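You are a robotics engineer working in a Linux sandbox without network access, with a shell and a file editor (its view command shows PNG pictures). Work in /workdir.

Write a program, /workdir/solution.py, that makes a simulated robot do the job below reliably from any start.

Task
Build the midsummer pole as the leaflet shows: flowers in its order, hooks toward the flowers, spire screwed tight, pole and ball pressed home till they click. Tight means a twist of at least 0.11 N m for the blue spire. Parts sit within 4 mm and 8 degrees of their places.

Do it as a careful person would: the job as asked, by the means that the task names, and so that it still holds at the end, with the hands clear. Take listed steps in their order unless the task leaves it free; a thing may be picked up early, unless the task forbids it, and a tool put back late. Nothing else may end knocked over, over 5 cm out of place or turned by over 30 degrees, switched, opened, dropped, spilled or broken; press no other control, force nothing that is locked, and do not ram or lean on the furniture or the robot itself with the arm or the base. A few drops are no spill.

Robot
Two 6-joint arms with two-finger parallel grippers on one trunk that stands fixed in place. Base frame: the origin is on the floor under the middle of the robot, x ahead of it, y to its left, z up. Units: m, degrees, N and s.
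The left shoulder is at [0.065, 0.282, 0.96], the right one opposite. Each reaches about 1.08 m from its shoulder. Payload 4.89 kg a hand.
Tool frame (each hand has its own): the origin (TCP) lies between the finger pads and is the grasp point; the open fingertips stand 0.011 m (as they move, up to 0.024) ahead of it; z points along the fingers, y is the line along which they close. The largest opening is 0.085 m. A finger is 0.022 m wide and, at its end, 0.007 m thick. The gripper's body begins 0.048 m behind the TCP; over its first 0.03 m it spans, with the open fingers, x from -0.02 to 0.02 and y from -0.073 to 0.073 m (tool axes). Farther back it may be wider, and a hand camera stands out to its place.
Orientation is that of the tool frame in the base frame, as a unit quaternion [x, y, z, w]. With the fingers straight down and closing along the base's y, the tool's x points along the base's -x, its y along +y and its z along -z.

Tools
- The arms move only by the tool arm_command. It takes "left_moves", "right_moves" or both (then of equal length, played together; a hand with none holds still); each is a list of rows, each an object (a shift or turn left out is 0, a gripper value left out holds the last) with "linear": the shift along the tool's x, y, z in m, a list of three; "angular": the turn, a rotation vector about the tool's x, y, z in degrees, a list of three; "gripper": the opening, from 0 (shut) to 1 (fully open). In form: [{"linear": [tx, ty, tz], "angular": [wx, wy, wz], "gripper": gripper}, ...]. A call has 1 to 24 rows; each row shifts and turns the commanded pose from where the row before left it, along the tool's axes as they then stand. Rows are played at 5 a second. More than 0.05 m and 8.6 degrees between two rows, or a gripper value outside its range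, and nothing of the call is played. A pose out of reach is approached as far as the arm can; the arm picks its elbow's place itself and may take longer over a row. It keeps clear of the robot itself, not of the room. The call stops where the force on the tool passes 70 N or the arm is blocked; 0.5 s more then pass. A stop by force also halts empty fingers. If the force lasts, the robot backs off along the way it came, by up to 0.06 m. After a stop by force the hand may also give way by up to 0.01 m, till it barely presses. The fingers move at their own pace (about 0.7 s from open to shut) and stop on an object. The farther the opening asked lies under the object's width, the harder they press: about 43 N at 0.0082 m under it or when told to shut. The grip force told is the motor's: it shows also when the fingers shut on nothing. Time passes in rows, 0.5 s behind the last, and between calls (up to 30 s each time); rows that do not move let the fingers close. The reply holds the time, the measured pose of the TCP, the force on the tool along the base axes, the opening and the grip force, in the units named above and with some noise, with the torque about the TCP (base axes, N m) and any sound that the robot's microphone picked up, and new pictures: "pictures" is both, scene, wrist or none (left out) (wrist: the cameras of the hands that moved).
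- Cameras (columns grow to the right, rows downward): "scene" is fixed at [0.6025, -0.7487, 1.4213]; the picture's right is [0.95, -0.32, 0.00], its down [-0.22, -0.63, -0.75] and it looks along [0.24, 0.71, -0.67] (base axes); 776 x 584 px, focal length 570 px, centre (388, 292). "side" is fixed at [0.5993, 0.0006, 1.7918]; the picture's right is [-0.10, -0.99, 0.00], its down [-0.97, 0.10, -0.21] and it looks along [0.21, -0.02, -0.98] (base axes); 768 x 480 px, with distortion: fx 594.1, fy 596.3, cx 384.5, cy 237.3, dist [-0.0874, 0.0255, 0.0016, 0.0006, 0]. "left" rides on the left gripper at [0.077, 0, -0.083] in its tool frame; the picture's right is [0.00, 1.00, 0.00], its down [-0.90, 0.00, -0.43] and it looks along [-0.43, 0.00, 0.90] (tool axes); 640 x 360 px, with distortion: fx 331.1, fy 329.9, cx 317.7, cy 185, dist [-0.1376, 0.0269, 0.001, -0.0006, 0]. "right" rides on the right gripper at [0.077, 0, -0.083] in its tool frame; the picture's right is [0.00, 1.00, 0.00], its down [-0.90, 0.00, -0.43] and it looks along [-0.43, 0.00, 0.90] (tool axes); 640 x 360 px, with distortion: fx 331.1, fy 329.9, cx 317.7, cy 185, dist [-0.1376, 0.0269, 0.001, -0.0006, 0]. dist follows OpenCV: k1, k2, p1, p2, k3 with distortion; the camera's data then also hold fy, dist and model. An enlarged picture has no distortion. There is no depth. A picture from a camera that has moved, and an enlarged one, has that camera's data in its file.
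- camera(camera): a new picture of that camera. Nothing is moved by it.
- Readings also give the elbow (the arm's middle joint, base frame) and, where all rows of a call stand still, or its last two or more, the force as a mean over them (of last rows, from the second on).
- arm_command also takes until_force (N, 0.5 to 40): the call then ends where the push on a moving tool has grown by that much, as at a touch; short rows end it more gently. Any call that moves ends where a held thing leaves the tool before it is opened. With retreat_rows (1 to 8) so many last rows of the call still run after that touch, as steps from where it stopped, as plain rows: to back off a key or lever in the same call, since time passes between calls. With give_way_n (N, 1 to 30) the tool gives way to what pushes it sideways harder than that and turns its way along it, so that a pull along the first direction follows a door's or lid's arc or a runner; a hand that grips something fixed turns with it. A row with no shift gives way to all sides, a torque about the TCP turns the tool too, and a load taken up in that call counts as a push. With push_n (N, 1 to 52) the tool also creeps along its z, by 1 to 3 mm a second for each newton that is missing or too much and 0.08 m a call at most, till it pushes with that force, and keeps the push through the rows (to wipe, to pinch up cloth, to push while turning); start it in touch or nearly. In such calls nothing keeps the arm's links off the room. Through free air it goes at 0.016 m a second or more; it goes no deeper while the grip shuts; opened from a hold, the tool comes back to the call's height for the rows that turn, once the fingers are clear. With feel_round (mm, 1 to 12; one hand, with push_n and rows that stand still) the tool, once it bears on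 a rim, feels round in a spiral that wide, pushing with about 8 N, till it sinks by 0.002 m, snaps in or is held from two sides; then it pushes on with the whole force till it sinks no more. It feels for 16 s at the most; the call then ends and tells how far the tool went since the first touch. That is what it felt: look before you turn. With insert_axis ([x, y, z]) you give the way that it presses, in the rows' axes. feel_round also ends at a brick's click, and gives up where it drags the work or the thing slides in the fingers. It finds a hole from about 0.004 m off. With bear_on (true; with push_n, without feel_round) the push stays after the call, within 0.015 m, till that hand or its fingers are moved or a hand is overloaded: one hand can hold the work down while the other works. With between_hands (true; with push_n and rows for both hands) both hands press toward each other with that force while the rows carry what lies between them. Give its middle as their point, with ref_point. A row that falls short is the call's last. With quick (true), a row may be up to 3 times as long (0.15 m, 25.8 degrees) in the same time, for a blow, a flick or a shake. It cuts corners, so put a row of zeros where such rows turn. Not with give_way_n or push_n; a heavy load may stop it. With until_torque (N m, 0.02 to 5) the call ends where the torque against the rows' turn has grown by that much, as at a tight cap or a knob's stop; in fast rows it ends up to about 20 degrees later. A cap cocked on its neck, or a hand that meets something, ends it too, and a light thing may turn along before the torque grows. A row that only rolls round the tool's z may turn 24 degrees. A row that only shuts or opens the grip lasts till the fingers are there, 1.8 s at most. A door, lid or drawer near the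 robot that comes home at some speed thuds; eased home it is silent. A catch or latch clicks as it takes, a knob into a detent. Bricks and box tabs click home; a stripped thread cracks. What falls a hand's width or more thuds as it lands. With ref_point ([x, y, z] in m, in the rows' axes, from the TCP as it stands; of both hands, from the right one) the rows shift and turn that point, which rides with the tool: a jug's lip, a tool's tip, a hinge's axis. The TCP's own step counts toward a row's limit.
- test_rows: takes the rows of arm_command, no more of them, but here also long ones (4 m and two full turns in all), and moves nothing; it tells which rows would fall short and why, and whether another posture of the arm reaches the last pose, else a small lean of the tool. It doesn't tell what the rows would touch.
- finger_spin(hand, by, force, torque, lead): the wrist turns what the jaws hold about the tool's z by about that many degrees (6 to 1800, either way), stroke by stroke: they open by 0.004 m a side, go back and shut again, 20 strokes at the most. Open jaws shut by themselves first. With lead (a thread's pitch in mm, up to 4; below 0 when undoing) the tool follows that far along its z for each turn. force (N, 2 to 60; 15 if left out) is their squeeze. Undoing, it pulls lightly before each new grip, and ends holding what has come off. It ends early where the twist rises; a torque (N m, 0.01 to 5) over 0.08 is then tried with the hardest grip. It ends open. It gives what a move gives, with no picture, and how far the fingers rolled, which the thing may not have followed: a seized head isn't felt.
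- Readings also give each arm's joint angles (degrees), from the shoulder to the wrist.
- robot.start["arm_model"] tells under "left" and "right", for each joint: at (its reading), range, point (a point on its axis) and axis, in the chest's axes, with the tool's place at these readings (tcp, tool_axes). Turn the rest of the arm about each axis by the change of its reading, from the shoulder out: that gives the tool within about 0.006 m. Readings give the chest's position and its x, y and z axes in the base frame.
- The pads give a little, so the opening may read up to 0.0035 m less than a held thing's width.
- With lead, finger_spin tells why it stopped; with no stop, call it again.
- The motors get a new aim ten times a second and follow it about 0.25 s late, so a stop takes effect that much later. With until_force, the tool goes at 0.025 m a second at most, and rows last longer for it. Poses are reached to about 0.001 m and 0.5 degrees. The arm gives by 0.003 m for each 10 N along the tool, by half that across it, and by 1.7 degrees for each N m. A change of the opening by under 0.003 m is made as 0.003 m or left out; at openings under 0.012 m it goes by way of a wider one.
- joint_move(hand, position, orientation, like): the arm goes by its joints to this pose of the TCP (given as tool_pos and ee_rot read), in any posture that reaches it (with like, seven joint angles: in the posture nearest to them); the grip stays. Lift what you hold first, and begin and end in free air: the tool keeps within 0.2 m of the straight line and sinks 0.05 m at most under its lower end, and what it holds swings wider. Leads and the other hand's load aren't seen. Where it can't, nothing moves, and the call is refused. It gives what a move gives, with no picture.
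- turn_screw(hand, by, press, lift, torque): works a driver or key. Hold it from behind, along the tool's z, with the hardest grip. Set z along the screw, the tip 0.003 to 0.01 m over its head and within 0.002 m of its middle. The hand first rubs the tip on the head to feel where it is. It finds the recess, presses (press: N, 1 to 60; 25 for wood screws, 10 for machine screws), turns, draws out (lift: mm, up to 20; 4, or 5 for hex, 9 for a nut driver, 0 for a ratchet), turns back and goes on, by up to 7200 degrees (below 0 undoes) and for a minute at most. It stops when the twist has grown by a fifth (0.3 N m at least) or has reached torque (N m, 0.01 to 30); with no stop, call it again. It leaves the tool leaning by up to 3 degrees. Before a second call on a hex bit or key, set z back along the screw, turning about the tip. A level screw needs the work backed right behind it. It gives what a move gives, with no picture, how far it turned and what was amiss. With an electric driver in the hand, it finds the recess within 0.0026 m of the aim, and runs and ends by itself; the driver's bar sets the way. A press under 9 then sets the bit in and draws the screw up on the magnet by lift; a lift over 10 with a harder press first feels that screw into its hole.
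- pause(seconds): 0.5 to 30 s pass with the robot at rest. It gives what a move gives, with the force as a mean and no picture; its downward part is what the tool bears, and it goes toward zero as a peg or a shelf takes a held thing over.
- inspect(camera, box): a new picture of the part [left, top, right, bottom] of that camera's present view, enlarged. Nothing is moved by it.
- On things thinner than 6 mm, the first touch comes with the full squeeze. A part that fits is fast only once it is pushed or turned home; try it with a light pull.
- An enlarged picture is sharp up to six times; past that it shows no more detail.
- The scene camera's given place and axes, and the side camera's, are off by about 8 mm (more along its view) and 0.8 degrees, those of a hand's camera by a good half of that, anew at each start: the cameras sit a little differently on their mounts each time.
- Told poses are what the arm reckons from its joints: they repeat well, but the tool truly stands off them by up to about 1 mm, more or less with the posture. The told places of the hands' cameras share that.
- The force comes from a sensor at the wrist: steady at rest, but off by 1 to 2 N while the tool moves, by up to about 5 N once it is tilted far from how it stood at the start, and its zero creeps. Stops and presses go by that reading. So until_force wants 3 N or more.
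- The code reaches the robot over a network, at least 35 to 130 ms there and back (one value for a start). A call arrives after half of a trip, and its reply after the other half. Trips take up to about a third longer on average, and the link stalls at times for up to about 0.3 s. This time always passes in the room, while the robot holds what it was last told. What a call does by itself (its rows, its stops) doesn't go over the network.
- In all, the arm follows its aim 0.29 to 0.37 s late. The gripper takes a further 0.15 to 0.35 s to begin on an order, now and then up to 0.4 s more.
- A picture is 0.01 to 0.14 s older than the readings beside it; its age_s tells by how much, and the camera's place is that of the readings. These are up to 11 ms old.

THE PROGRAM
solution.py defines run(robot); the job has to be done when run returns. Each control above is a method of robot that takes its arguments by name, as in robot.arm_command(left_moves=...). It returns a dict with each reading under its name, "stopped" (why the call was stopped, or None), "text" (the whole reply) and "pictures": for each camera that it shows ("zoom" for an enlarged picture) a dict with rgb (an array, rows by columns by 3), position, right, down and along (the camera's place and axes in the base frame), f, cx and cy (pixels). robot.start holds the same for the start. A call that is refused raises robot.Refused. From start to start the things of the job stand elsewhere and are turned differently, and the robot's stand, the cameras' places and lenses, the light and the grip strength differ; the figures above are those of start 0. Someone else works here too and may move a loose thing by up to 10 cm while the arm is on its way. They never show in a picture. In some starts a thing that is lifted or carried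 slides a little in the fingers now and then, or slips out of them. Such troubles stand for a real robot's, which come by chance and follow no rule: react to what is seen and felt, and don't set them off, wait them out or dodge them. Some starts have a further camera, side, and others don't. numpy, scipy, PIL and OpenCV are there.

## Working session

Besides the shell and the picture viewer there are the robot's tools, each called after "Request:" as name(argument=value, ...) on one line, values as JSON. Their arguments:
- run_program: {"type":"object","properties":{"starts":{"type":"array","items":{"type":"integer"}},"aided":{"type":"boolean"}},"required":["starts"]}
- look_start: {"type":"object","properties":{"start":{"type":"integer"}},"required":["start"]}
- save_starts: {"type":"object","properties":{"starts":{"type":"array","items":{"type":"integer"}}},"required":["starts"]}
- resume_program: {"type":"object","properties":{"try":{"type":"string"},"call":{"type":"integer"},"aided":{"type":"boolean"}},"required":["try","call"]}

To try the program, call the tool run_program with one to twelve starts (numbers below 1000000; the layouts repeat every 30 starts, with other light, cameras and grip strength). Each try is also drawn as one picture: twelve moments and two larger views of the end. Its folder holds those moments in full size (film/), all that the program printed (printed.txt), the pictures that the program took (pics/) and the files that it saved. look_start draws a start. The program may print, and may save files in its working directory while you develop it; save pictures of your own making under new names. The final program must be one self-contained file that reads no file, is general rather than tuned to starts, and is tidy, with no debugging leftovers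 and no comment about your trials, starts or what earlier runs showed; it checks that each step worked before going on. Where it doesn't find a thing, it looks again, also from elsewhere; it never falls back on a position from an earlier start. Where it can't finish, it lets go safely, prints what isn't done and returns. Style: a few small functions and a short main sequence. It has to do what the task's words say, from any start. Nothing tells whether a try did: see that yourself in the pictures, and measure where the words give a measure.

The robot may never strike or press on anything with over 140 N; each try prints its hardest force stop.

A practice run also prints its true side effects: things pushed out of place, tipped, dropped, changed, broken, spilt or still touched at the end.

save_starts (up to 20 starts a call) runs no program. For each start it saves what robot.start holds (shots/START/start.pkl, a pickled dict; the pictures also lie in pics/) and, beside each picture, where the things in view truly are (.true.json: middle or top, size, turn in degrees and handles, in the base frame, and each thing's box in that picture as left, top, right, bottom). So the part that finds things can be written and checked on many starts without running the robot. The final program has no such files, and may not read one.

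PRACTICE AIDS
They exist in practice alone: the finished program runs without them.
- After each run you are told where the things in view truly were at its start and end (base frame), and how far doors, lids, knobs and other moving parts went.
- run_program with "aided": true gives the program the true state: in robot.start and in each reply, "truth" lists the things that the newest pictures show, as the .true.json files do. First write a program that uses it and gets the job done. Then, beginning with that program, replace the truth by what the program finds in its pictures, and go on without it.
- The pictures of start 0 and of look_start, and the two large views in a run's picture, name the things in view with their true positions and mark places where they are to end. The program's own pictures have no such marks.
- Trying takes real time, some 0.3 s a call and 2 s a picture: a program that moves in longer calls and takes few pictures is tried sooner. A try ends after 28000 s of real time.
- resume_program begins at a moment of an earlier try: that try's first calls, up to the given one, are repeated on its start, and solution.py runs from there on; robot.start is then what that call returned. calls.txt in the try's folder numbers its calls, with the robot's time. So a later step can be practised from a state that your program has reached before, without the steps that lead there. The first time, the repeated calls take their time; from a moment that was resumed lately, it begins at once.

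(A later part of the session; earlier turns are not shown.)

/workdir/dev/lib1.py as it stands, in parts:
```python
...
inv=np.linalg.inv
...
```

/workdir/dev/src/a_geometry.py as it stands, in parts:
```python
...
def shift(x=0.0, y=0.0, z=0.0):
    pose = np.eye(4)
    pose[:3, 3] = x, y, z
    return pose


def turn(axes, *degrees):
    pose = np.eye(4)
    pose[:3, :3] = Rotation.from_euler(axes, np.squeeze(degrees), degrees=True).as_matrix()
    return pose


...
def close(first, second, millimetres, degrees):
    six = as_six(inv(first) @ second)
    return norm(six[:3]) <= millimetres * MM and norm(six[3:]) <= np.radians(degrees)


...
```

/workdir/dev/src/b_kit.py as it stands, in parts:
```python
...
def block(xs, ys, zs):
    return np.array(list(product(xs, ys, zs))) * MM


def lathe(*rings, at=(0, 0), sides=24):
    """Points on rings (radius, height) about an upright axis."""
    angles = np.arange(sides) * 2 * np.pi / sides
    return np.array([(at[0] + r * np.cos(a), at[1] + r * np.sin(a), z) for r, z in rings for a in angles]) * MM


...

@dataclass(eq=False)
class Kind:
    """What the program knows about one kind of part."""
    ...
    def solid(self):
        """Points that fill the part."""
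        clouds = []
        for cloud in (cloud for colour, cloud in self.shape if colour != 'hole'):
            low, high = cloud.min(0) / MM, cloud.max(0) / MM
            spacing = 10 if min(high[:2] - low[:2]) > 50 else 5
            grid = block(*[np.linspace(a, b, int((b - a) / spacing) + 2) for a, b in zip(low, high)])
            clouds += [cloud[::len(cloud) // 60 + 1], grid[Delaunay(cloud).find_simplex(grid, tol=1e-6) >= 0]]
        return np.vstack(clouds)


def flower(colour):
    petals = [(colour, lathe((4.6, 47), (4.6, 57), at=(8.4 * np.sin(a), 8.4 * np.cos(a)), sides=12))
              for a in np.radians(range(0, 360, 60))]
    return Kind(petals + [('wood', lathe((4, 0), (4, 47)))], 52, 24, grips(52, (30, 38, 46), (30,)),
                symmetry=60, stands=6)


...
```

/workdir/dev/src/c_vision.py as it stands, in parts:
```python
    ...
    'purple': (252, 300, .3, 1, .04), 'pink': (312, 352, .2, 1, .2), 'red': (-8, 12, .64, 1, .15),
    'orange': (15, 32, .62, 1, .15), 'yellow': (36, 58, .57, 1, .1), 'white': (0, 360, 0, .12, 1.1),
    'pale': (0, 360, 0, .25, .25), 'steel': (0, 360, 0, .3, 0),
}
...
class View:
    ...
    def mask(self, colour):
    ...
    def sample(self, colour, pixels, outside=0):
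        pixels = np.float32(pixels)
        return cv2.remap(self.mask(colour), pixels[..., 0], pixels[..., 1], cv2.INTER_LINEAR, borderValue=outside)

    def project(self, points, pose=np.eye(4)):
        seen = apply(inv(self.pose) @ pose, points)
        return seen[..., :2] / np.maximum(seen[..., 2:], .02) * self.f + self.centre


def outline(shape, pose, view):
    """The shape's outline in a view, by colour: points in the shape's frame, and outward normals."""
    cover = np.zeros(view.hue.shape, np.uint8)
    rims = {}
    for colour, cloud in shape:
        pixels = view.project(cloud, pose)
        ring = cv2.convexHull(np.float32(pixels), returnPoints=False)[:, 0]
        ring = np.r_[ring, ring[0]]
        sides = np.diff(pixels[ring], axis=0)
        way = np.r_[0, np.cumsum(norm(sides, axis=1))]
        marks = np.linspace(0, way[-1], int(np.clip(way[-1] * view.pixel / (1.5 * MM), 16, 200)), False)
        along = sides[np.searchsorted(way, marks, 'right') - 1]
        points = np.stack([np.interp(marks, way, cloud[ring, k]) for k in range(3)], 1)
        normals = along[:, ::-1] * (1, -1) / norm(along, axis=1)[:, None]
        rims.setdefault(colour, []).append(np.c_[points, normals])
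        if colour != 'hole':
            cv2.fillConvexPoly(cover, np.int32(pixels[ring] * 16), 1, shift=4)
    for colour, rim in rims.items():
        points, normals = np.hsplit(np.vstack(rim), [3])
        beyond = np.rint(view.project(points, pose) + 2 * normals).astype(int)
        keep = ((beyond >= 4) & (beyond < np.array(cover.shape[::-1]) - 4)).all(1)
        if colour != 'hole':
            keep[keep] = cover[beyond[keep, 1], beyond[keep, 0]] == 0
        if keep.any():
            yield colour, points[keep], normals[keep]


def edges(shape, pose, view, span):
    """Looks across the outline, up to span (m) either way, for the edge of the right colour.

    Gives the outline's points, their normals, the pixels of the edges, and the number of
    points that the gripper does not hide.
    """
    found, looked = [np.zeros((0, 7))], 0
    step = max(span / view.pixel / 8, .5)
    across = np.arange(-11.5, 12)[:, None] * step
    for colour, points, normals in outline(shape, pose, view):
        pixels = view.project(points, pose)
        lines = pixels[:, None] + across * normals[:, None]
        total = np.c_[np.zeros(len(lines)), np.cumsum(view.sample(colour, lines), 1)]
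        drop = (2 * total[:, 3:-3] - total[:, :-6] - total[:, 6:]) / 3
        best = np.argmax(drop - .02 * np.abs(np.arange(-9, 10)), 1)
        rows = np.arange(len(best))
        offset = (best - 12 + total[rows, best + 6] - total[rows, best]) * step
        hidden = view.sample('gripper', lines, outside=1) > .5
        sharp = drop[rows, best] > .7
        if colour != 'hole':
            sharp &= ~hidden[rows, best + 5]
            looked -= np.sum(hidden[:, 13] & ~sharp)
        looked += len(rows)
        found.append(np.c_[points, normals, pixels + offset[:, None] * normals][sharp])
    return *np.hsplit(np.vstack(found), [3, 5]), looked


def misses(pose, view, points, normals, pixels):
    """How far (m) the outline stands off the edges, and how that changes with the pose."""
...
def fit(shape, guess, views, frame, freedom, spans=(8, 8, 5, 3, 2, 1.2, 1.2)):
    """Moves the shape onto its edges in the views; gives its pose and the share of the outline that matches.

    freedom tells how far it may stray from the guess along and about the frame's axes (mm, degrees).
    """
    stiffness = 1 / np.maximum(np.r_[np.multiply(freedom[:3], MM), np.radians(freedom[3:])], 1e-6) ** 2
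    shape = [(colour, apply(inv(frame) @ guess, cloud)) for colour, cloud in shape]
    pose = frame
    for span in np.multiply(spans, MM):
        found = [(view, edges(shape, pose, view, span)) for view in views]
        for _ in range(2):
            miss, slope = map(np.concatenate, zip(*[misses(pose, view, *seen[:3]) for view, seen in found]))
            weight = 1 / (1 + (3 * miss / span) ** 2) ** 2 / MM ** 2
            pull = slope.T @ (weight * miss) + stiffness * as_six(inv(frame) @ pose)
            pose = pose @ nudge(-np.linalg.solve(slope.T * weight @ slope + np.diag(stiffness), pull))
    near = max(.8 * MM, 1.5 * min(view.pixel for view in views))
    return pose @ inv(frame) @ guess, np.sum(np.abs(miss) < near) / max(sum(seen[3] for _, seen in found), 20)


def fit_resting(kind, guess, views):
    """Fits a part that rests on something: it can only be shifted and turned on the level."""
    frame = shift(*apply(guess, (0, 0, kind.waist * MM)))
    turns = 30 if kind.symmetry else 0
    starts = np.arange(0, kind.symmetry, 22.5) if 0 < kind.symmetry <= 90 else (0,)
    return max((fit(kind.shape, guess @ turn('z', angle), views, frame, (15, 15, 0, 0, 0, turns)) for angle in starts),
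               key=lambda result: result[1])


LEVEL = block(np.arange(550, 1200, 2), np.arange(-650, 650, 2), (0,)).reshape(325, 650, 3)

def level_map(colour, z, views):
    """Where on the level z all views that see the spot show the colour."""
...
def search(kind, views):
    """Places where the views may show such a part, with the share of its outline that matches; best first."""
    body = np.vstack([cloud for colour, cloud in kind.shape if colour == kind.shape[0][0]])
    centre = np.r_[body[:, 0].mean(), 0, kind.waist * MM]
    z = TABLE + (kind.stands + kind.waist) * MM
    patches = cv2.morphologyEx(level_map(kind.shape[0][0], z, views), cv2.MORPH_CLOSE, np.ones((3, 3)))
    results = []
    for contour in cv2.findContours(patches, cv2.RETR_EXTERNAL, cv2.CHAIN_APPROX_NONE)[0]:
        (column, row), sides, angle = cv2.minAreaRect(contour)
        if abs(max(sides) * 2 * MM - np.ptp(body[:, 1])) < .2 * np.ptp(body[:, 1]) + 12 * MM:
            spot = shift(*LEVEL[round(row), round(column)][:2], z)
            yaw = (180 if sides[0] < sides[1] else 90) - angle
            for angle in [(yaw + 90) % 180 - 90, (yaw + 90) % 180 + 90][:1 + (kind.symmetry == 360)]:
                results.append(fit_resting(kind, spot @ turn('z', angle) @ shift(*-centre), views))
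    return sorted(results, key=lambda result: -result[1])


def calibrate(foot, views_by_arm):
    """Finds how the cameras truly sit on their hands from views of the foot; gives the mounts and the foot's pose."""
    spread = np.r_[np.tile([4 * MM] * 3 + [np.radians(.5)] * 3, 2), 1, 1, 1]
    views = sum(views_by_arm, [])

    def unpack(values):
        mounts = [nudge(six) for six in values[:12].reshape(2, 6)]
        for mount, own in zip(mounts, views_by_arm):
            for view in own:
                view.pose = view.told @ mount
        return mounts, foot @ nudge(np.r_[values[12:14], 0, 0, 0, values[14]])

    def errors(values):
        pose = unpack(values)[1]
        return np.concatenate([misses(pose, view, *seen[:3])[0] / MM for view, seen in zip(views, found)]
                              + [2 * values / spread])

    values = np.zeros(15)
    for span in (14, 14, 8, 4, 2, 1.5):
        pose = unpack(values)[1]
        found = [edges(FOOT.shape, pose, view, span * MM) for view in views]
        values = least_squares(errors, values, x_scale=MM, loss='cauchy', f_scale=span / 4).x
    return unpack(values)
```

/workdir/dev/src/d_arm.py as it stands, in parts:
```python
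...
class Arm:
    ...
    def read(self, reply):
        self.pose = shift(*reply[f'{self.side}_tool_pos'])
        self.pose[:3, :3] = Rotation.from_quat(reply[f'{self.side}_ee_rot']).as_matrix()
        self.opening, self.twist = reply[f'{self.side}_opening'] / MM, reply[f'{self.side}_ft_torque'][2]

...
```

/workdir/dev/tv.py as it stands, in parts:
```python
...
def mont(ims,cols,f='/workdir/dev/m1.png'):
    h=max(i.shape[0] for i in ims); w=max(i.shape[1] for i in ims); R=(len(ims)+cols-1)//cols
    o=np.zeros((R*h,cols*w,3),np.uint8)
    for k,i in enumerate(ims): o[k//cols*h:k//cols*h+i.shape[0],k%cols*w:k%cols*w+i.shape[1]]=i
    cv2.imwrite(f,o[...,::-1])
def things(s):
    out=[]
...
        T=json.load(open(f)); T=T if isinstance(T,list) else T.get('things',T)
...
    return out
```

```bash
        hand = pose[:3, 3] - .242 * along
        shoulder = np.array([.06, .42 * self.outward, .96])
        way = hand - shoulder
        pan = np.arctan2(way[1], way[0]) + self.outward * np.arcsin(min(.133 / norm(way[:2]), 1))
        across = np.array([-np.sin(pan), np.cos(pan), 0])
        link = np.cross(along, across) / norm(np.cross(along, across))
        wrist = hand - .1 * link + .133 * self.outward * across
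        points = [*np.linspace(pose[:3, 3], hand, 4), hand - .1 * link, *np.linspace(wrist, shoulder, 6)[:3]]
        return norm(wrist - shoulder), heading((-link @ pose[:3, 0], link @ pose[:3, 1])), np.array(points)

    def strain(self, pose):
        """How awkward a tool pose is; over 100 if the arm cannot take it."""
        stretch, roll, _ = self.posture(pose)
        return abs(roll) / 60 + 100 * max(stretch - .77, 0) + 100 * (stretch > REACH or abs(roll) > 160)


E
cat > dev/src/e_job.py <<'E'
# ---------------------------------------------------------------- the bench

# Points looked at from above: x, y (both for the left hand), azimuth and tilt. Later rounds look from elsewhere.
LOOKOUTS = [((.82, .24, 0, -8), (.84, .16, -50, 4)), ((.72, .12, 10, -15), (.90, .30, -20, 12)),
            ((.78, .40, 20, 0), (.86, .02, -70, 15))]


class Bench:
    """The two arms, the parts, and what is known about where they are."""

    def __init__(self, robot):
        self.arms = [Arm(robot, 'left'), Arm(robot, 'right')]
        self.foot, self.parts = leaflet()
        self.racks = np.zeros((0, 3))

    def other(self, arm):
        return self.arms[arm is self.arms[0]]

    def obstacles(self, without=None):
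        return np.vstack([self.racks] + [apply(part.pose, part.kind.solid) for part in [self.foot] + self.parts
                                         if part.pose is not None and part is not without
                                         and all(part is not arm.part for arm in self.arms)])

    def clear_way(self, arm, target, opening):
        """The bulge of the shortest way to the target that is in reach and keeps clear of things."""
        points, boxes = self.obstacles(), gripper_boxes(opening)

        def room(pose):
            if not arm.part:
                return gap(points, pose, boxes)
            load = np.array([[arm.part.kind.solid.min(0), arm.part.kind.solid.max(0)]])
            return min(gap(points, pose, boxes), gap(points, pose @ inv(arm.hold), load))

        ends = [(end[:3, 3], room(end) - 2 * MM) for end in (arm.pose, target)]
        options = []
        for back, rise in sorted(product((0, .1, .2, .3), (0, .05, .1, .16, .24, .32)), key=norm):
            fault = 0
            for pose in route(arm.pose, target, (-back, 0, rise))[:-1]:
                wanted = min(.025, *(free + .1 * norm(pose[:3, 3] - end) for end, free in ends))
                fault += max(wanted - room(pose), 0) + .01 * (arm.strain(pose) > 100)
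            options.append((fault, (-back, 0, rise)))
            if not fault:
                break
        return min(options)[1]

    def travel(self, arm, target, opening=None):
        """Moves a hand through free air, after sending the other hand home if it is in the way."""
        other = self.other(arm)
        bulge = self.clear_way(arm, target, opening or arm.opening)
        swept = np.vstack([arm.posture(pose)[2] for pose in route(arm.pose, target, bulge)])
        if norm(swept[:, None] - other.posture(other.pose)[2], axis=2).min() < .17 and not close(other.pose, other.home, 5, 5):
            other.move(other.home, self.clear_way(other, other.home, other.opening))
        if not arm.move(target, bulge, opening=opening):
            raise Mishap(f'the {arm.side} arm was stopped on its way')

    def look(self, arm, point, distance, azimuth, tilt, height=1):
        self.travel(arm, arm.eye_on(point, distance, azimuth, tilt))
        return arm.view(point, height)

    def overviews(self):
        """Yields rounds of pictures of the whole table."""
        for lookouts in LOOKOUTS:
            yield [self.look(arm, (x, y * arm.outward - .04, TABLE), .45, azimuth * arm.outward, tilt)
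                   for arm in self.arms for x, y, azimuth, tilt in lookouts]

    def recognise(self, part, views):
        """Gives the part the best place in the views that no other part has."""
        part.found = None
        taken = [apply(other.pose, (0, 0, other.kind.waist * MM)) for other in self.parts if other.pose is not None]
        for pose, share in search(part.kind, views):
            middle = apply(pose, (0, 0, part.kind.waist * MM))
            if share > .3 and all(norm((middle - spot)[:2]) > 15 * MM for spot in taken):
                part.found = pose
                return True
        return False

    def find(self, parts):
        for views in self.overviews():
            parts = [part for part in parts if not self.recognise(part, views)]
            if not parts:
                return
        raise Mishap('not found: ' + ', '.join(part.name for part in parts))

    def survey(self):
        """Calibrates the cameras on the foot, then finds the parts and their racks."""
        for views in self.overviews():
            if any(self.recognise(self.foot, [view]) for view in views):
                break
        else:
            raise Mishap('not found: foot')
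        middle = apply(self.foot.pose, (-.02, 0, .024))
        closer = [[self.look(arm, middle, .32, azimuth * arm.outward, tilt, .22)
                   for azimuth, tilt in ((-45, -8), (-55, 40), (5, 25))] for arm in self.arms]
        mounts, self.foot.found = calibrate(self.foot.pose, [closer[0] + views[:2], closer[1] + views[2:]])
        for arm, mount in zip(self.arms, mounts):
            arm.mount = mount
        missing = [part for part in self.parts if not self.recognise(part, views)]
        if missing:
            self.find(missing)
        wood = cv2.morphologyEx(level_map('wood', TABLE + .02, views), cv2.MORPH_OPEN, np.ones((7, 7)))
        self.racks = LEVEL[::3, ::3][wood[::3, ::3] > 0] + (0, 0, TABLE + .024)
        for part in self.parts[-4:]:
            self.racks[norm(self.racks[:, :2] - part.pose[:2, 3], axis=1) < .07, 2] = TABLE + .008


# ---------------------------------------------------------------- the steps

def plan(bench, part):
    """The best way to handle the part: the arm, the tool's pose on it as it lies, and on it when seated."""
    kind = part.kind
    boxes, around, others = gripper_boxes(kind.width + SLACK), bench.obstacles(), bench.obstacles(without=part)

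    def best(arm, place, grip, points, rise):
        options = []
        for hold in (symmetry @ grip for symmetry in kind.turns):
            cost = max(arm.strain(place @ hold), arm.strain(shift(z=rise * MM) @ place @ hold))
            if cost < 100:
                room = gap(points, place @ hold, boxes) / MM
                cost += max(6 - room, 0) ** 2 + 100 * (room < 1)
            options.append((cost, hold))
        return min(options, key=lambda option: option[0])

    plans = []
    for arm, (rank, grip) in product(bench.arms, kind.grips):
        here, pick = best(arm, part.pose, grip, around, 40)
        there, place = best(arm, part.seat, grip, others, kind.depth + 10)
        plans.append((rank + here + there - 10 * part.pose[1, 3] * arm.outward, arm, pick, place))
    cost, *choice = min(plans, key=lambda option: option[0])
    if cost > 90:
        raise Mishap(f'no room to take the {part.name}')
    return choice


def pick(bench, part):
    """Takes the part after a close look at it, and lifts it; gives the arm."""
    kind = part.kind
    for _ in range(6):
        arm, grip, hold = plan(bench, part)
        ready = part.pose @ grip @ shift(z=-.06)
        bench.travel(arm, ready, kind.width + SLACK)
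        view = arm.view(apply(part.pose, (0, 0, kind.waist * MM)), .04 + np.ptp(kind.solid[:, 1:], axis=0).max())
        pose, share = fit_resting(kind, part.pose, [view])
        if share < .3:
            bench.find([part])
            continue
        part.found = pose
        chosen, grip, hold = plan(bench, part)
        if chosen is arm and close(ready, pose @ grip @ shift(z=-.06), 10, 10):
            break
    else:
        raise Mishap(f'no steady sight of the {part.name}')
    arm.move(pose @ grip @ shift(z=-.06))
    if not arm.move(pose @ grip, until_force=8):
        raise Mishap(f'the fingers met something at the {part.name}')
    arm.set_fingers(0)
    arm.part, arm.hold, arm.heard = part, hold, ''
    check_grip(arm)
    arm.move(shift(z=.035) @ arm.pose)
    return arm


def check_grip(arm):
    if abs(arm.opening - arm.part.kind.width) > 4:
        raise Mishap(f'the {arm.part.name} is not in the hand')


def measure(bench, arm, part, guess):
    """Sees the part from the working hand and from the side, and gives its pose in relation to its parent."""
    kind, parent = part.kind, part.parent
    spot = (apply(part.seat, (0, 0, kind.depth * MM)) + apply(guess, (0, 0, kind.waist * MM / 2))) / 2
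    views = [hand.view(spot, .12 + np.ptp(kind.solid[:, 1]) / 4) for hand in (arm, bench.other(arm))]
    play = 5 * (parent.kind.symmetry == 360)
    pose, share = fit(parent.kind.shape, parent.pose, views, shift(*spot), (8, 8, 0, 0, 0, play))
    if share < .2:
        raise Mishap(f'the {parent.name} is not where it was')
    bench.foot.found = pose @ inv(parent.pose) @ bench.foot.pose
    for view in views:
        frame = shift(*spot - view.pose[:3, 3]) @ view.pose
        seen, _ = fit(parent.kind.shape, parent.pose, [view], frame, (2, 2, 0, 0, 0, 0), (3, 2, 1.2, 1.2))
        view.pose = parent.pose @ inv(seen) @ view.pose
    pose, share = fit(kind.shape, guess, views, guess @ shift(z=kind.waist * MM), (8, 8, 8, 10, 10, 10 * bool(kind.symmetry)))
    if share < .25:
        raise Mishap(f'the {part.name} is not seen')
    return pose


def watch(bench, arm, part):
    """Sets the other hand's camera on the seat, about square to the working hand."""
    other = bench.other(arm)
    working = heading((part.seat @ arm.hold)[:3, 2])
    azimuth = arm.outward * np.clip(arm.outward * working + 100, 25, 80)
    spot = apply(part.seat, (0, 0, (part.kind.depth + 15) * MM))
    poses = [other.eye_on(spot, distance, azimuth, tilt) for distance, tilt in product((.33, .38), (42, 52, 62))]
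    bench.travel(other, next((pose for pose in poses if other.strain(pose) < 100), poses[-1]))


def align(bench, arm, part):
    """Brings the part before its seat and finds how it sits in the fingers."""
    kind = part.kind
    waiting = shift(-kind.waits[0] * MM, 0, (kind.depth + 10 + kind.waits[1]) * MM)
    for _ in range(4):
        before = part.seat @ waiting @ arm.hold
        bench.travel(arm, before)
        check_grip(arm)
        arm.hold = inv(measure(bench, arm, part, arm.pose @ inv(arm.hold))) @ arm.pose
        if close(before, part.seat @ waiting @ arm.hold, 4, 4):
            return
    raise Mishap(f'the {part.name} does not hold still')


def lower(arm, part):
    """Lowers the part onto its seat, feeling for the way in if it catches."""
    kind = part.kind

    def height():
        return (arm.pose @ inv(arm.hold) - part.seat)[2, 3]

    over = part.seat @ shift(z=(kind.depth + max(3 + kind.waits[1], 0)) * MM) @ arm.hold
    if not arm.move(over, until_force=3):
        raise Mishap(f'the {part.name} met something')
    for _ in range(2):
        slow = min(height() + 1.5 * MM, .024)
        poses = line(arm.goal, (0, 0, -slow), 1.5)
        arm.follow(poses + line(poses[-1], (0, 0, slow - height() - 1.6 * MM), 5), until_force=4)
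        check_grip(arm)
        if height() < 3.5 * MM:
            return
        arm.follow([arm.goal] * 3, push_n=6, feel_round=3, insert_axis=(-arm.pose[2, :3]).tolist())
        if height() < 3.5 * MM:
            return
    raise Mishap(f'the {part.name} does not go in')


def click(arm, part):
    for force in (18, 25, 32):
        if 'snap' not in arm.heard:
            arm.follow(line(arm.goal, (0, 0, -.016), 1), until_force=force)
    if 'snap' not in arm.heard:
        raise Mishap(f'the {part.name} did not click')


def screw(bench, arm, part):
    """Turns the spire down in strokes until it takes a twist well over the one asked."""
    bench.travel(bench.other(arm), bench.other(arm).home)
    axis, opening = shift(*part.seat[:3, 3]), part.kind.width + 10
    poses = [axis @ turn('z', azimuth) @ part.kind.grips[0][1] for azimuth in range(80, -41, -5)]
    poses = [pose for pose in poses if arm.strain(pose) < 100]
    for _ in range(24):
        arm.set_fingers(opening)
        now = int(np.argmin([norm(as_six(inv(arm.pose) @ pose)[3:]) for pose in poses]))
        arm.goal = arm.pose
        arm.follow(poses[now::-3] + poses[:1], quick=True)
        arm.set_fingers(0)
        check_grip(arm)
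        if arm.follow(poses[1:], until_torque=.22):
            continue
        arm.set_fingers(opening)
        now = int(np.argmin([norm(as_six(inv(arm.pose) @ pose)[3:]) for pose in poses]))
        now = min(now, len(poses) - 10)
        arm.move(poses[now])
        free = arm.twist
        arm.set_fingers(0)
        for pose in poses[now + 1:now + 10]:
            arm.follow([pose] * 3)
            if arm.twist - free > .22:
                return
    raise Mishap('the spire does not get tight')


def let_go(arm):
    arm.goal = arm.pose
    arm.set_fingers(arm.part.kind.width + SLACK - 4 if arm.part else 60)
    arm.part = None
    arm.move(arm.pose @ shift(z=-.06))


def install(bench, part):
    arm = pick(bench, part)
    watch(bench, arm, part)
    align(bench, arm, part)
    lower(arm, part)
    if part.kind.clicks:
        click(arm, part)
    if part.kind is SPIRE:
        screw(bench, arm, part)
    seated = arm.pose @ inv(arm.hold)
    let_go(arm)
    if part.kind is SPIRE:
        watch(bench, arm, part)
    pose = measure(bench, arm, part, part.seat)
    if not close(pose, part.seat, 3, 6):
        raise Mishap(f'the {part.name} is not in its place')
    part.placed = True


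def run(robot):
    bench = Bench(robot)
    try:
        bench.survey()
        for part in bench.parts:
            install(bench, part)
    except (Mishap, robot.Refused) as trouble:
        print(f'Stopped: {trouble}. Not done:', ', '.join(part.name for part in bench.parts if not part.placed))
    for arm in bench.arms:
        bench.travel(arm, arm.home)
E
cat > dev/tv.py <<'E'
import pickle,glob,sys,time,json,os
src=''.join(open(f).read() for f in sorted(glob.glob('/workdir/dev/src/[a-y]_*.py')))
exec(compile(src,'sol','exec'))
np.set_printoptions(precision=2,suppress=True,linewidth=200)
def yaw_of(P): return np.degrees(np.arctan2(-P[0,1],P[1,1]))
def undist(pic):
    if 'dist' not in pic: return pic
    K=np.array([[pic['f'],0,pic['cx']],[0,pic.get('fy',pic['f']),pic['cy']],[0,0,1.]]); K2=K.copy(); K2[1,1]=K2[0,0]
    q={k:v for k,v in pic.items() if k not in('dist','fy')}; q['rgb']=cv2.undistort(pic['rgb'],K,np.array(pic['dist'],float),None,K2); return q
def draw(im,shape,pose,view,col=(255,0,255)):
    for c,p,n in outline(shape,pose,view):
        for u in view.project(p,pose): cv2.circle(im,tuple(np.int32(u*16).tolist()),8,col,-1,cv2.LINE_AA,4)
    return im
def mont(ims,cols,f='/workdir/dev/m1.png'):
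    h=max(i.shape[0] for i in ims); w=max(i.shape[1] for i in ims); R=(len(ims)+cols-1)//cols
    o=np.zeros((R*h,cols*w,3),np.uint8)
    for k,i in enumerate(ims): o[k//cols*h:k//cols*h+i.shape[0],k%cols*w:k%cols*w+i.shape[1]]=i
    cv2.imwrite(f,o[...,::-1])
def things(s):
    out=[]
    for f in glob.glob(f'/workdir/shots/{s}/pics/*.true.json'):
        T=json.load(open(f)); T=T if isinstance(T,list) else T.get('things',T)
        out+=[t for t in T if not any(t['name']==o['name'] and t['centre']==o['centre'] for o in out)]
    return out
E
cat > dev/t2.py <<'E'
exec(open('/workdir/dev/tv.py').read())
CAL=pickle.load(open('/workdir/dev/cal19.pkl','rb'))
def view(s,e,d=.25):
    M,P,g=CAL[s,e['hand']]; pic=undist(e['pic']); v=View(pic,np.eye(4),g,d); v.pose=e['pose']@M@inv(e['pose'])@v.told; v.rgb=pic['rgb']; return v
for s in range(1,7):
    L=pickle.load(open(f'/workdir/runs/019_start{s}/log.pkl','rb'))
    V=[view(s,e,.42 if e['tag']=='over' else .28) for e in L if e['tag'] in('over','flowers','bars','wreaths','birch','ball')]
    b=Bench.__new__(Bench); b.foot,b.parts=leaflet(); o=''; t0=time.time()
    T=things(s)
    for p in [b.foot]+b.parts:
        r=search(p.kind,V); ok=b.recognise(p,V)
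        if ok:
            d=min(norm(p.pose[:2,3]-t['centre'][:2]) for t in T)*1000
            for v in V: draw(v.rgb,p.kind.shape,p.pose,v)
        o+=f" {p.name[:7]}:{'%.0f'%d if ok else 'X'}[{' '.join('%.0f'%(x[1]*100) for x in r[:3])}]"
    print(s,round(time.time()-t0,1),o)
    if s==3: mont([v.rgb for v in V],3)
E
python dev/t2.py
```

```text
1 19.4  foot:X[2 1] white f:X[21 10 9] blue fl:0[40] yellow :1[47] pink fl:0[35] red flo:1[32] purple :1[44] orange :1[45] left bi:3[52 10 7] right b:X[52 10 7] pole:X[9 7 5] long ba:X[3 2] sleeve:2[86 27 18] short b:X[8 2] spire:196[51] ball:123[46] large l:X[9 7 6] large r:X[9 7 6] small l:X[16 10 10] small r:X[16 10 10]
2 16.6  foot:X[2 1] white f:X[29 13 10] blue fl:2[44] yellow :4[41] pink fl:2[39] red flo:3[30] purple :2[38] orange :3[39] left bi:X[9 5 3] right b:X[9 5 3] pole:X[6 4 4] long ba:X[0 0] sleeve:X[16 11 11] short b:X[4 3] spire:169[34] ball:129[33] large l:X[8 6 5] large r:X[8 6 5] small l:X[11 11 10] small r:X[11 11 10]
3 17.5  foot:X[1 1] white f:X[10 8 7] blue fl:2[32] yellow :1[46] pink fl:2[33] red flo:X[27] purple :1[35] orange :1[39] left bi:72[31 21 9] right b:X[31 21 9] pole:X[6 5 5] long ba:X[6 0] sleeve:X[16 13 11] short b:X[7 6] spire:185[32] ball:83[30] large l:X[7 6 4] large r:X[7 6 4] small l:X[12 10 10] small r:X[12 10 10]
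4 17.0  foot:X[1 0] white f:X[20 7 5] blue fl:0[31] yellow :0[48] pink fl:1[32] red flo:X[21] purple :0[34] orange :1[32] left bi:X[9 5 2] right b:X[9 5 2] pole:X[6 4 4] long ba:X[2 2] sleeve:2[83 23 20] short b:X[9 3] spire:160[42] ball:86[37] large l:X[10 9 8] large r:X[10 9 8] small l:X[12 12 11] small r:X[12 12 11]
5 17.7  foot:X[3 1] white f:1[31 7 6] blue fl:2[41] yellow :0[50] pink fl:3[37] red flo:1[35] purple :1[38] orange :1[49] left bi:X[13 3 2] right b:X[13 3 2] pole:X[5 4 4] long ba:X[3 3] sleeve:X[13 12 11] short b:X[3 3] spire:163[43] ball:124[42] large l:X[9 8 6] large r:X[9 8 6] small l:X[19 10 9] small r:X[19 10 9]
6 16.8  foot:X[1 1] white f:X[29 17 16] blue fl:2[43] yellow :1[48] pink fl:2[36] red flo:1[34] purple :1[45] orange :1[41] left bi:X[11 11 8] right b:X[11 11 8] pole:X[5 5 3] long ba:X[0 0] sleeve:X[25 16 15] short b:X[9 7] spire:131[39] ball:124[44] large l:X[10 10 9] large r:X[10 10 9] small l:X[13 12 9] small r:X[13 12 9]
```

```bash
cd /workdir; sed -i 's/yaw = (180 if sides\[0\] < sides\[1\] else 90) - angle/yaw = 90 * (sides[0] < sides[1]) - angle/' dev/src/c_vision.py; python dev/t2.py
```

```text
1 19.6  foot:20[64 33] white f:X[21 9 8] blue fl:0[41] yellow :1[47] pink fl:0[35] red flo:X[30] purple :1[42] orange :1[44] left bi:3[52 10 7] right b:X[52 10 7] pole:X[9 7 5] long ba:16[68 42] sleeve:2[86 27 18] short b:16[63 39] spire:196[51] ball:123[46] large l:X[10 9 6] large r:X[10 9 6] small l:X[17 15 14] small r:X[17 15 14]
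2 16.5  foot:19[50 27] white f:X[15 15 10] blue fl:2[45] yellow :4[43] pink fl:2[37] red flo:X[30] purple :2[39] orange :3[40] left bi:X[9 5 3] right b:X[9 5 3] pole:X[6 4 4] long ba:16[68 44] sleeve:X[16 11 11] short b:15[77 49] spire:169[34] ball:129[33] large l:X[10 8 5] large r:X[10 8 5] small l:11[34 16 13] small r:X[34 16 13]
3 18.6  foot:18[47 26] white f:X[10 9 8] blue fl:2[33] yellow :1[46] pink fl:2[33] red flo:X[27] purple :2[35] orange :1[40] left bi:72[31 21 9] right b:X[31 21 9] pole:X[6 5 5] long ba:16[60 38] sleeve:X[16 13 11] short b:14[57 34] spire:185[32] ball:83[30] large l:X[21 12 12] large r:X[21 12 12] small l:2[48 15 13] small r:X[48 15 13]
4 17.8  foot:19[62 31] white f:X[20 6 6] blue fl:0[30] yellow :0[47] pink fl:X[30] red flo:X[23] purple :1[37] orange :1[32] left bi:X[9 5 2] right b:X[9 5 2] pole:X[6 4 4] long ba:15[69 45] sleeve:2[83 23 20] short b:14[69 50] spire:160[42] ball:86[37] large l:X[24 20 9] large r:X[24 20 9] small l:0[52 25 22] small r:X[52 25 22]
5 19.6  foot:22[61 33] white f:1[32 7 7] blue fl:2[41] yellow :0[50] pink fl:3[37] red flo:1[34] purple :1[40] orange :1[49] left bi:X[13 3 2] right b:X[13 3 2] pole:X[5 4 4] long ba:17[64 41] sleeve:X[13 12 11] short b:17[70 52] spire:163[43] ball:124[42] large l:1[52 26 25] large r:X[52 26 25] small l:1[53 52 27] small r:2[53 52 27]
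6 17.5  foot:19[55 30] white f:X[29 17 15] blue fl:2[44] yellow :1[48] pink fl:2[35] red flo:1[33] purple :1[46] orange :1[41] left bi:X[11 11 8] right b:X[11 11 8] pole:X[5 5 3] long ba:17[74 50] sleeve:X[25 16 15] short b:16[74 48] spire:131[39] ball:124[44] large l:X[17 15 10] large r:X[17 15 10] small l:X[13 12 10] small r:X[13 12 10]
```

View /workdir/dev/m1.png

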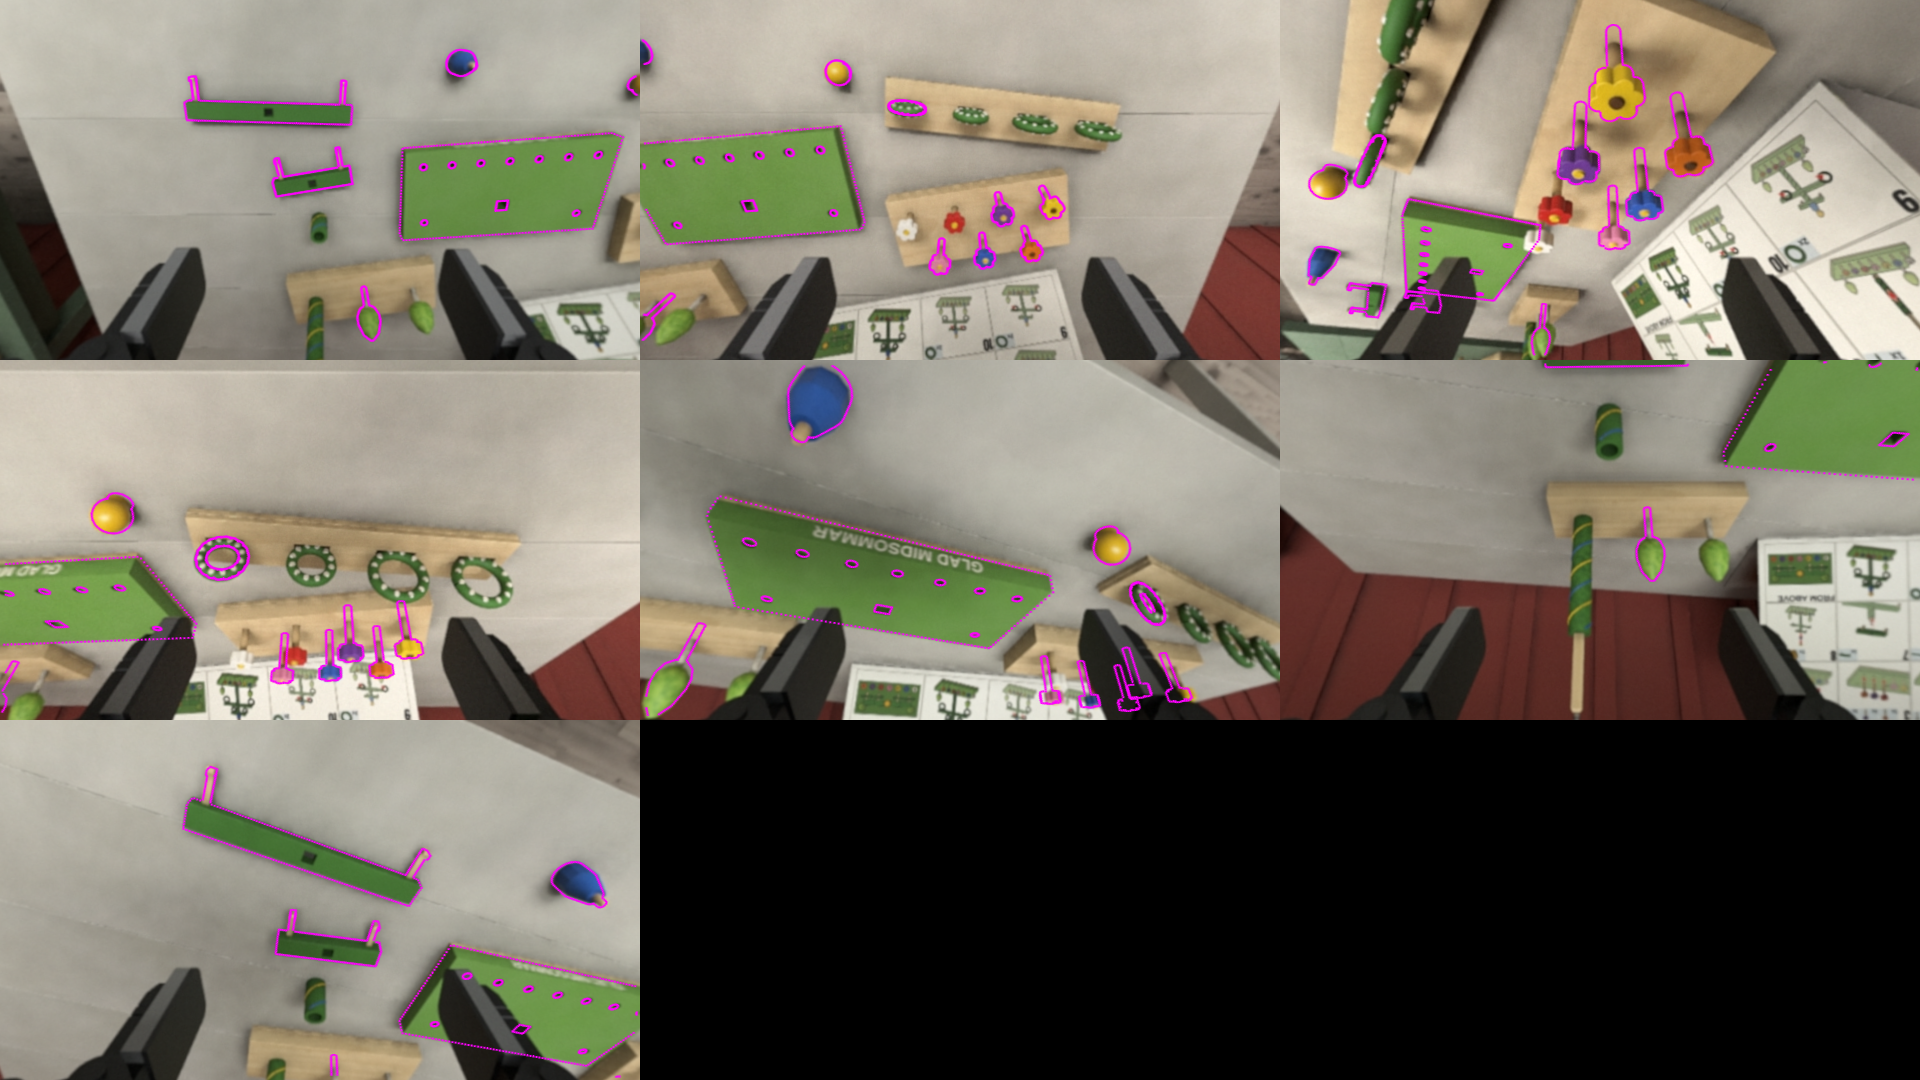

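```bash
cd /workdir; python - <<'E'
import re
p='dev/src/c_vision.py'; s=open(p).read()
a=s.index('LEVEL = block'); b=s.index('def calibrate')
s=s[:a]+'''def guesses(kind, view):
    """Poses that would explain a patch of the part's colour by its place and size."""
    colour = kind.shape[0][0]
    body = np.vstack([cloud for tint, cloud in kind.shape if tint == colour])
    centre = (body.min(0) + body.max(0)) / 2
    z = TABLE + kind.stands * MM + centre[2]
    size = int(4 * MM / view.pixel) | 1
    patches = cv2.morphologyEx(np.uint8(view.mask(colour)), cv2.MORPH_CLOSE, np.ones((size, size)))
    for contour in cv2.findContours(patches, cv2.RETR_EXTERNAL, cv2.CHAIN_APPROX_SIMPLE)[0]:
        hull = cv2.convexHull(contour)
        if len(hull) < 4:
            continue
        middle, _, angle = cv2.minAreaRect(np.float32(view.on_level(hull[:, 0], z)[:, :2]))
        for yaw in range(0, max(kind.symmetry, 90), 90):
            pose = shift(*middle, z) @ turn('z', angle + yaw) @ shift(*-centre)
            expected = cv2.convexHull(np.float32(view.project(body, pose)))
            shared = cv2.intersectConvexConvex(np.float32(hull), expected)[0]
            if shared > .5 * max(cv2.contourArea(hull), cv2.contourArea(expected)):
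                yield pose


def search(kind, views):
    """Places where the views may show such a part, with the share of its outline that matches; best first."""
    tried, results = [], []
    for guess in (guess for view in views for guess in guesses(kind, view)):
        if not any(close(guess, known, 5, 10 if kind.symmetry > 90 else 180) for known in tried):
            pose, shares = fit_resting(kind, guess, views)
            tried += [guess, pose]
            results.append((pose, np.mean(sorted(shares)[-2:])))
    return sorted(results, key=lambda result: -result[1])


'''+s[b:]
s=s.replace('''        return seen[..., :2] / np.maximum(seen[..., 2:], .02) * self.f + self.centre
''','''        return seen[..., :2] / np.maximum(seen[..., 2:], .02) * self.f + self.centre

    def on_level(self, pixels, z):
        """Where the pixels' rays meet the level z."""
        rays = np.c_[(pixels - self.centre) / self.f, np.ones(len(pixels))] @ self.pose[:3, :3].T
        return self.pose[:3, 3] + rays * (z - self.pose[2, 3]) / np.minimum(rays[:, 2:], -.01)
''')
s=s.replace("""'white': (0, 360, 0, .12, 1.1),
    'pale': (0, 360, 0, .25, .25),""","""'white': (0, 360, 0, .15, .45),
    'pale': (0, 360, 0, .25, .25),""")
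s=s.replace('''        rims.setdefault(colour, []).append(np.c_[points, normals])
        if colour != 'hole':
            cv2.fillConvexPoly(cover, np.int32(pixels[ring] * 16), 1, shift=4)
    for colour, rim in rims.items():''','''        rims.setdefault((colour, colour in MARKS), []).append(np.c_[points, normals])
        if colour not in MARKS:
            cv2.fillConvexPoly(cover, np.int32(pixels[ring] * 16), 1, shift=4)
    for (colour, mark), rim in rims.items():''').replace("rims.setdefault((colour, colour in MARKS), [])","rims.setdefault(colour, [])").replace("for (colour, mark), rim in rims.items():","for colour, rim in rims.items():")
s=s.replace("""        if colour != 'hole':
            keep[keep]""","""        if colour not in MARKS:
            keep[keep]""")
s=s.replace("'pale': (0, 360, 0, .25, .25),","'pale': (0, 360, 0, .25, .25), 'heart': (36, 58, .5, 1, .2),")
s=s.replace('''        total = np.c_[np.zeros(len(lines)), np.cumsum(view.sample(colour, lines), 1)]''','''        inside = view.sample(colour, lines)
        total = np.c_[np.zeros(len(lines)), np.cumsum(inside, 1)]''')
s=s.replace("looked -= np.sum(hidden[:, 13] & ~sharp)","looked -= np.sum((hidden[:, 13] | (inside[:, 10:].min(1) > .5)) & ~sharp)")
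s=s.replace("points that the gripper does not hide.","points that are neither behind the gripper nor in front of their own colour.")
s=s.replace('''            miss, slope = map(np.concatenate, zip(*[misses(pose, view, *seen[:3]) for view, seen in found]))
''','''            each = [misses(pose, view, *seen[:3]) for view, seen in found]
            miss, slope = map(np.concatenate, zip(*each))
''')
s=s.replace('''    near = max(.8 * MM, 1.5 * min(view.pixel for view in views))
    return pose @ inv(frame) @ guess, np.sum(np.abs(miss) < near) / max(sum(seen[3] for _, seen in found), 20)''','''    return pose @ inv(frame) @ guess, [np.sum(np.abs(miss) < max(.8 * MM, 1.5 * view.pixel)) / max(seen[3], 25)
                                       for (miss, _), (view, seen) in zip(each, found)]''')
s=s.replace("gives its pose and the share of the outline that matches.","gives its pose and, by view, the share of it that matches.")
s=s.replace("key=lambda result: result[1])","key=lambda result: sum(result[1]))")
open(p,'w').write(s)
p='dev/src/b_kit.py'; s=open(p).read()
s=s.replace("if colour != 'hole')","if colour not in MARKS)")
s=s.replace('''@dataclass(eq=False)
class Kind:''','''MARKS = ('hole', 'heart')   # flat pieces that lie inside a part's outline


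@dataclass(eq=False)
class Kind:''')
s=s.replace("""    return Kind(petals + [""","""    heart = [('heart', lathe((4.3, 58)))] * (colour == 'white')    # white petals alone don't stand out from the table
    return Kind(heart + petals + [""")
open(p,'w').write(s)
p='dev/src/e_job.py'; s=open(p).read()
s=s.replace('''        wood = cv2.morphologyEx(level_map('wood', TABLE + .02, views), cv2.MORPH_OPEN, np.ones((7, 7)))
        self.racks = LEVEL[::3, ::3][wood[::3, ::3] > 0] + (0, 0, TABLE + .024)
''','''        level = block(range(600, 1200, 6), range(-600, 600, 6), (TABLE / MM + 24,)).reshape(100, 200, 3)
        votes = sum(view.sample('wood', view.project(level)) for view in views)
        self.racks = level[cv2.morphologyEx(np.uint8(votes > 1.5), cv2.MORPH_OPEN, np.ones((3, 3))) > 0]
''')
s=s.replace('''        pose, share = fit_resting(kind, part.pose, [view])
''','''        pose, (share,) = fit_resting(kind, part.pose, [view])
''')
s=s.replace('''    pose, share = fit(parent''','''    pose, shares = fit(parent''').replace("    if share < .2:","    if max(shares) < .25:").replace("    pose, share = fit(kind","    pose, shares = fit(kind").replace("    if share < .25:","    if min(shares) < .25:")
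open(p,'w').write(s)
E
sed -i "s/r=search(p.kind,V); ok=b.recognise(p,V)/r=search(p.kind,V); s0=search; search=lambda *a:r; ok=b.recognise(p,V); search=s0/" dev/t2.py; python dev/t2.py
```

```text
1 17.7  foot:20[89 89 88] white f:X[11 7] blue fl:0[81 25 23] yellow :1[89 16 11] pink fl:0[74] red flo:1[60] purple :1[84] orange :1[88] left bi:3[78 77 76] right b:74[78 77 76] pole:156[62 30] long ba:16[79 50 27] sleeve:2[96 36 36] short b:16[82 79 46] spire:196[78 17 13] ball:123[74 31 28] large l:1[71 69 64] large r:1[71 69 64] small l:1[78 76 69] small r:1[78 76 69]
2 16.5  foot:20[88 85 84] white f:X[13 10 7] blue fl:2[80 22 21] yellow :4[82 66 17] pink fl:2[80] red flo:2[59 4] purple :2[87] orange :3[85] left bi:74[80 79 78] right b:3[80 79 78] pole:157[68 45] long ba:16[80 51 44] sleeve:1[95 37 33] short b:15[87 87 58] spire:169[58 48 16] ball:129[52 46 43] large l:5[74 73 73] large r:4[74 73 73] small l:3[71 68 56] small r:3[71 68 56]
3 18.7  foot:18[82 81 74] white f:X[10 9 9] blue fl:2[75 19 14] yellow :1[92 41 14] pink fl:2[76 70] red flo:2[53 10] purple :1[73] orange :1[91] left bi:6[75 71 70] right b:72[75 71 70] pole:143[67 21] long ba:16[75 75 46] sleeve:2[80 59 27] short b:14[81 40 39] spire:186[37 17 15] ball:86[50 42 32] large l:1[67 55 52] large r:1[67 55 52] small l:2[72 71 62] small r:2[72 71 62]
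4 16.1  foot:19[90 87 47] white f:X[9] blue fl:0[60 30 20] yellow :0[90 16 10] pink fl:1[75 54] red flo:1[55] purple :1[72] orange :2[65 58] left bi:2[77 76 73] right b:74[77 76 73] pole:153[39] long ba:15[85 58 32] sleeve:1[97 41 32] short b:14[86 62 50] spire:161[67 18 15] ball:89[56 38 20] large l:1[72 71 64] large r:0[72 71 64] small l:1[77 77 74] small r:0[77 77 74]
5 16.3  foot:23[90 88 87] white f:X[13 7] blue fl:2[81 25 24] yellow :0[93 16 14] pink fl:3[75] red flo:1[73 5] purple :1[81] orange :1[91] left bi:4[80 79 79] right b:75[80 79 79] pole:156[64 22] long ba:17[78 77 52] sleeve:2[96 95 31] short b:17[78 55 49] spire:163[65 16 13] ball:124[57 35 31] large l:0[67 67 61] large r:1[67 67 61] small l:1[69 69 59] small r:2[69 69 59]
6 18.0  foot:19[75 75 75] white f:X[10 9 9] blue fl:2[87 24 16] yellow :1[93 20 14] pink fl:2[86] red flo:1[59] purple :1[88] orange :1[88] left bi:3[74 72 72] right b:75[74 72 72] pole:157[71 45] long ba:17[85 85 55] sleeve:2[95 33 31] short b:16[87 65 47] spire:131[52 51 18] ball:124[55 38 28] large l:3[69 69 67] large r:2[69 69 67] small l:2[70 70 68] small r:1[70 70 68]
```

```bash
cd /workdir; cat > dev/t5.py <<'E'
exec(open('/workdir/dev/t2.py').read().split('for s in range')[0])
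ims=[]
for s in (1,3,6):
    L=pickle.load(open(f'/workdir/runs/019_start{s}/log.pkl','rb'))
    t=[t for t in things(s) if t['name']=='white flower'][0]; P=shift(*t['centre'][:2],.746)@turn('z',t['yaw']+90); K=flower('white')
    for e in L:
        if e['tag'] in('over','flowers') and e['hand']=='left':
            v=view(s,e,.42 if e['tag']=='over' else .25); u=np.int32(v.project([0,0,.05],P)); c=lambda a:cv2.resize(a[max(u[1]-30,0):u[1]+30,u[0]-30:u[0]+30],(300,300),interpolation=cv2.INTER_NEAREST)
            print(s,e['tag'],[np.round((g-P)[:2,3]*1000) for g in guesses(K,v)],fit_resting(K,P,[v])[1],v.hue[u[1],u[0]-6],v.saturation[u[1]-3:u[1]+3,u[0]-7],v.brightness[u[1],u[0]-6])
            ims+=[c(v.rgb),c(np.uint8(np.dstack([v.mask('heart'),v.mask('white'),v.mask('wood')])*255))]
mont(ims,4)
E
python dev/t5.py
```

```text
1 over [array([ 180., -130.])] [np.float64(0.7727272727272727)] 268.9952 [0.07 0.06 0.05 0.04 0.02 0.01] 1.2380484
1 flowers [] [np.float64(0.36)] 30.310463 [0.02 0.02 0.02 0.02 0.02 0.01] 1.0491467
3 over [array([ 195., -132.])] [np.float64(0.6052631578947368)] 225.51639 [0.01 0.02 0.03 0.03 0.03 0.02] 1.2710037
3 flowers [] [np.float64(0.2682926829268293)] 32.941246 [0.07 0.07 0.07 0.07 0.06 0.05] 1.1619586
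6 over [array([153.,  -9.])] [np.float64(0.7341772151898734)] 235.43039 [0.01 0.02 0.02 0.02 0.02 0.02] 1.3601942
6 flowers [array([145.,  15.])] [np.float64(0.45263157894736844)] 42.533386 [0.05 0.05 0.06 0.06 0.05 0.03] 0.8944763
```

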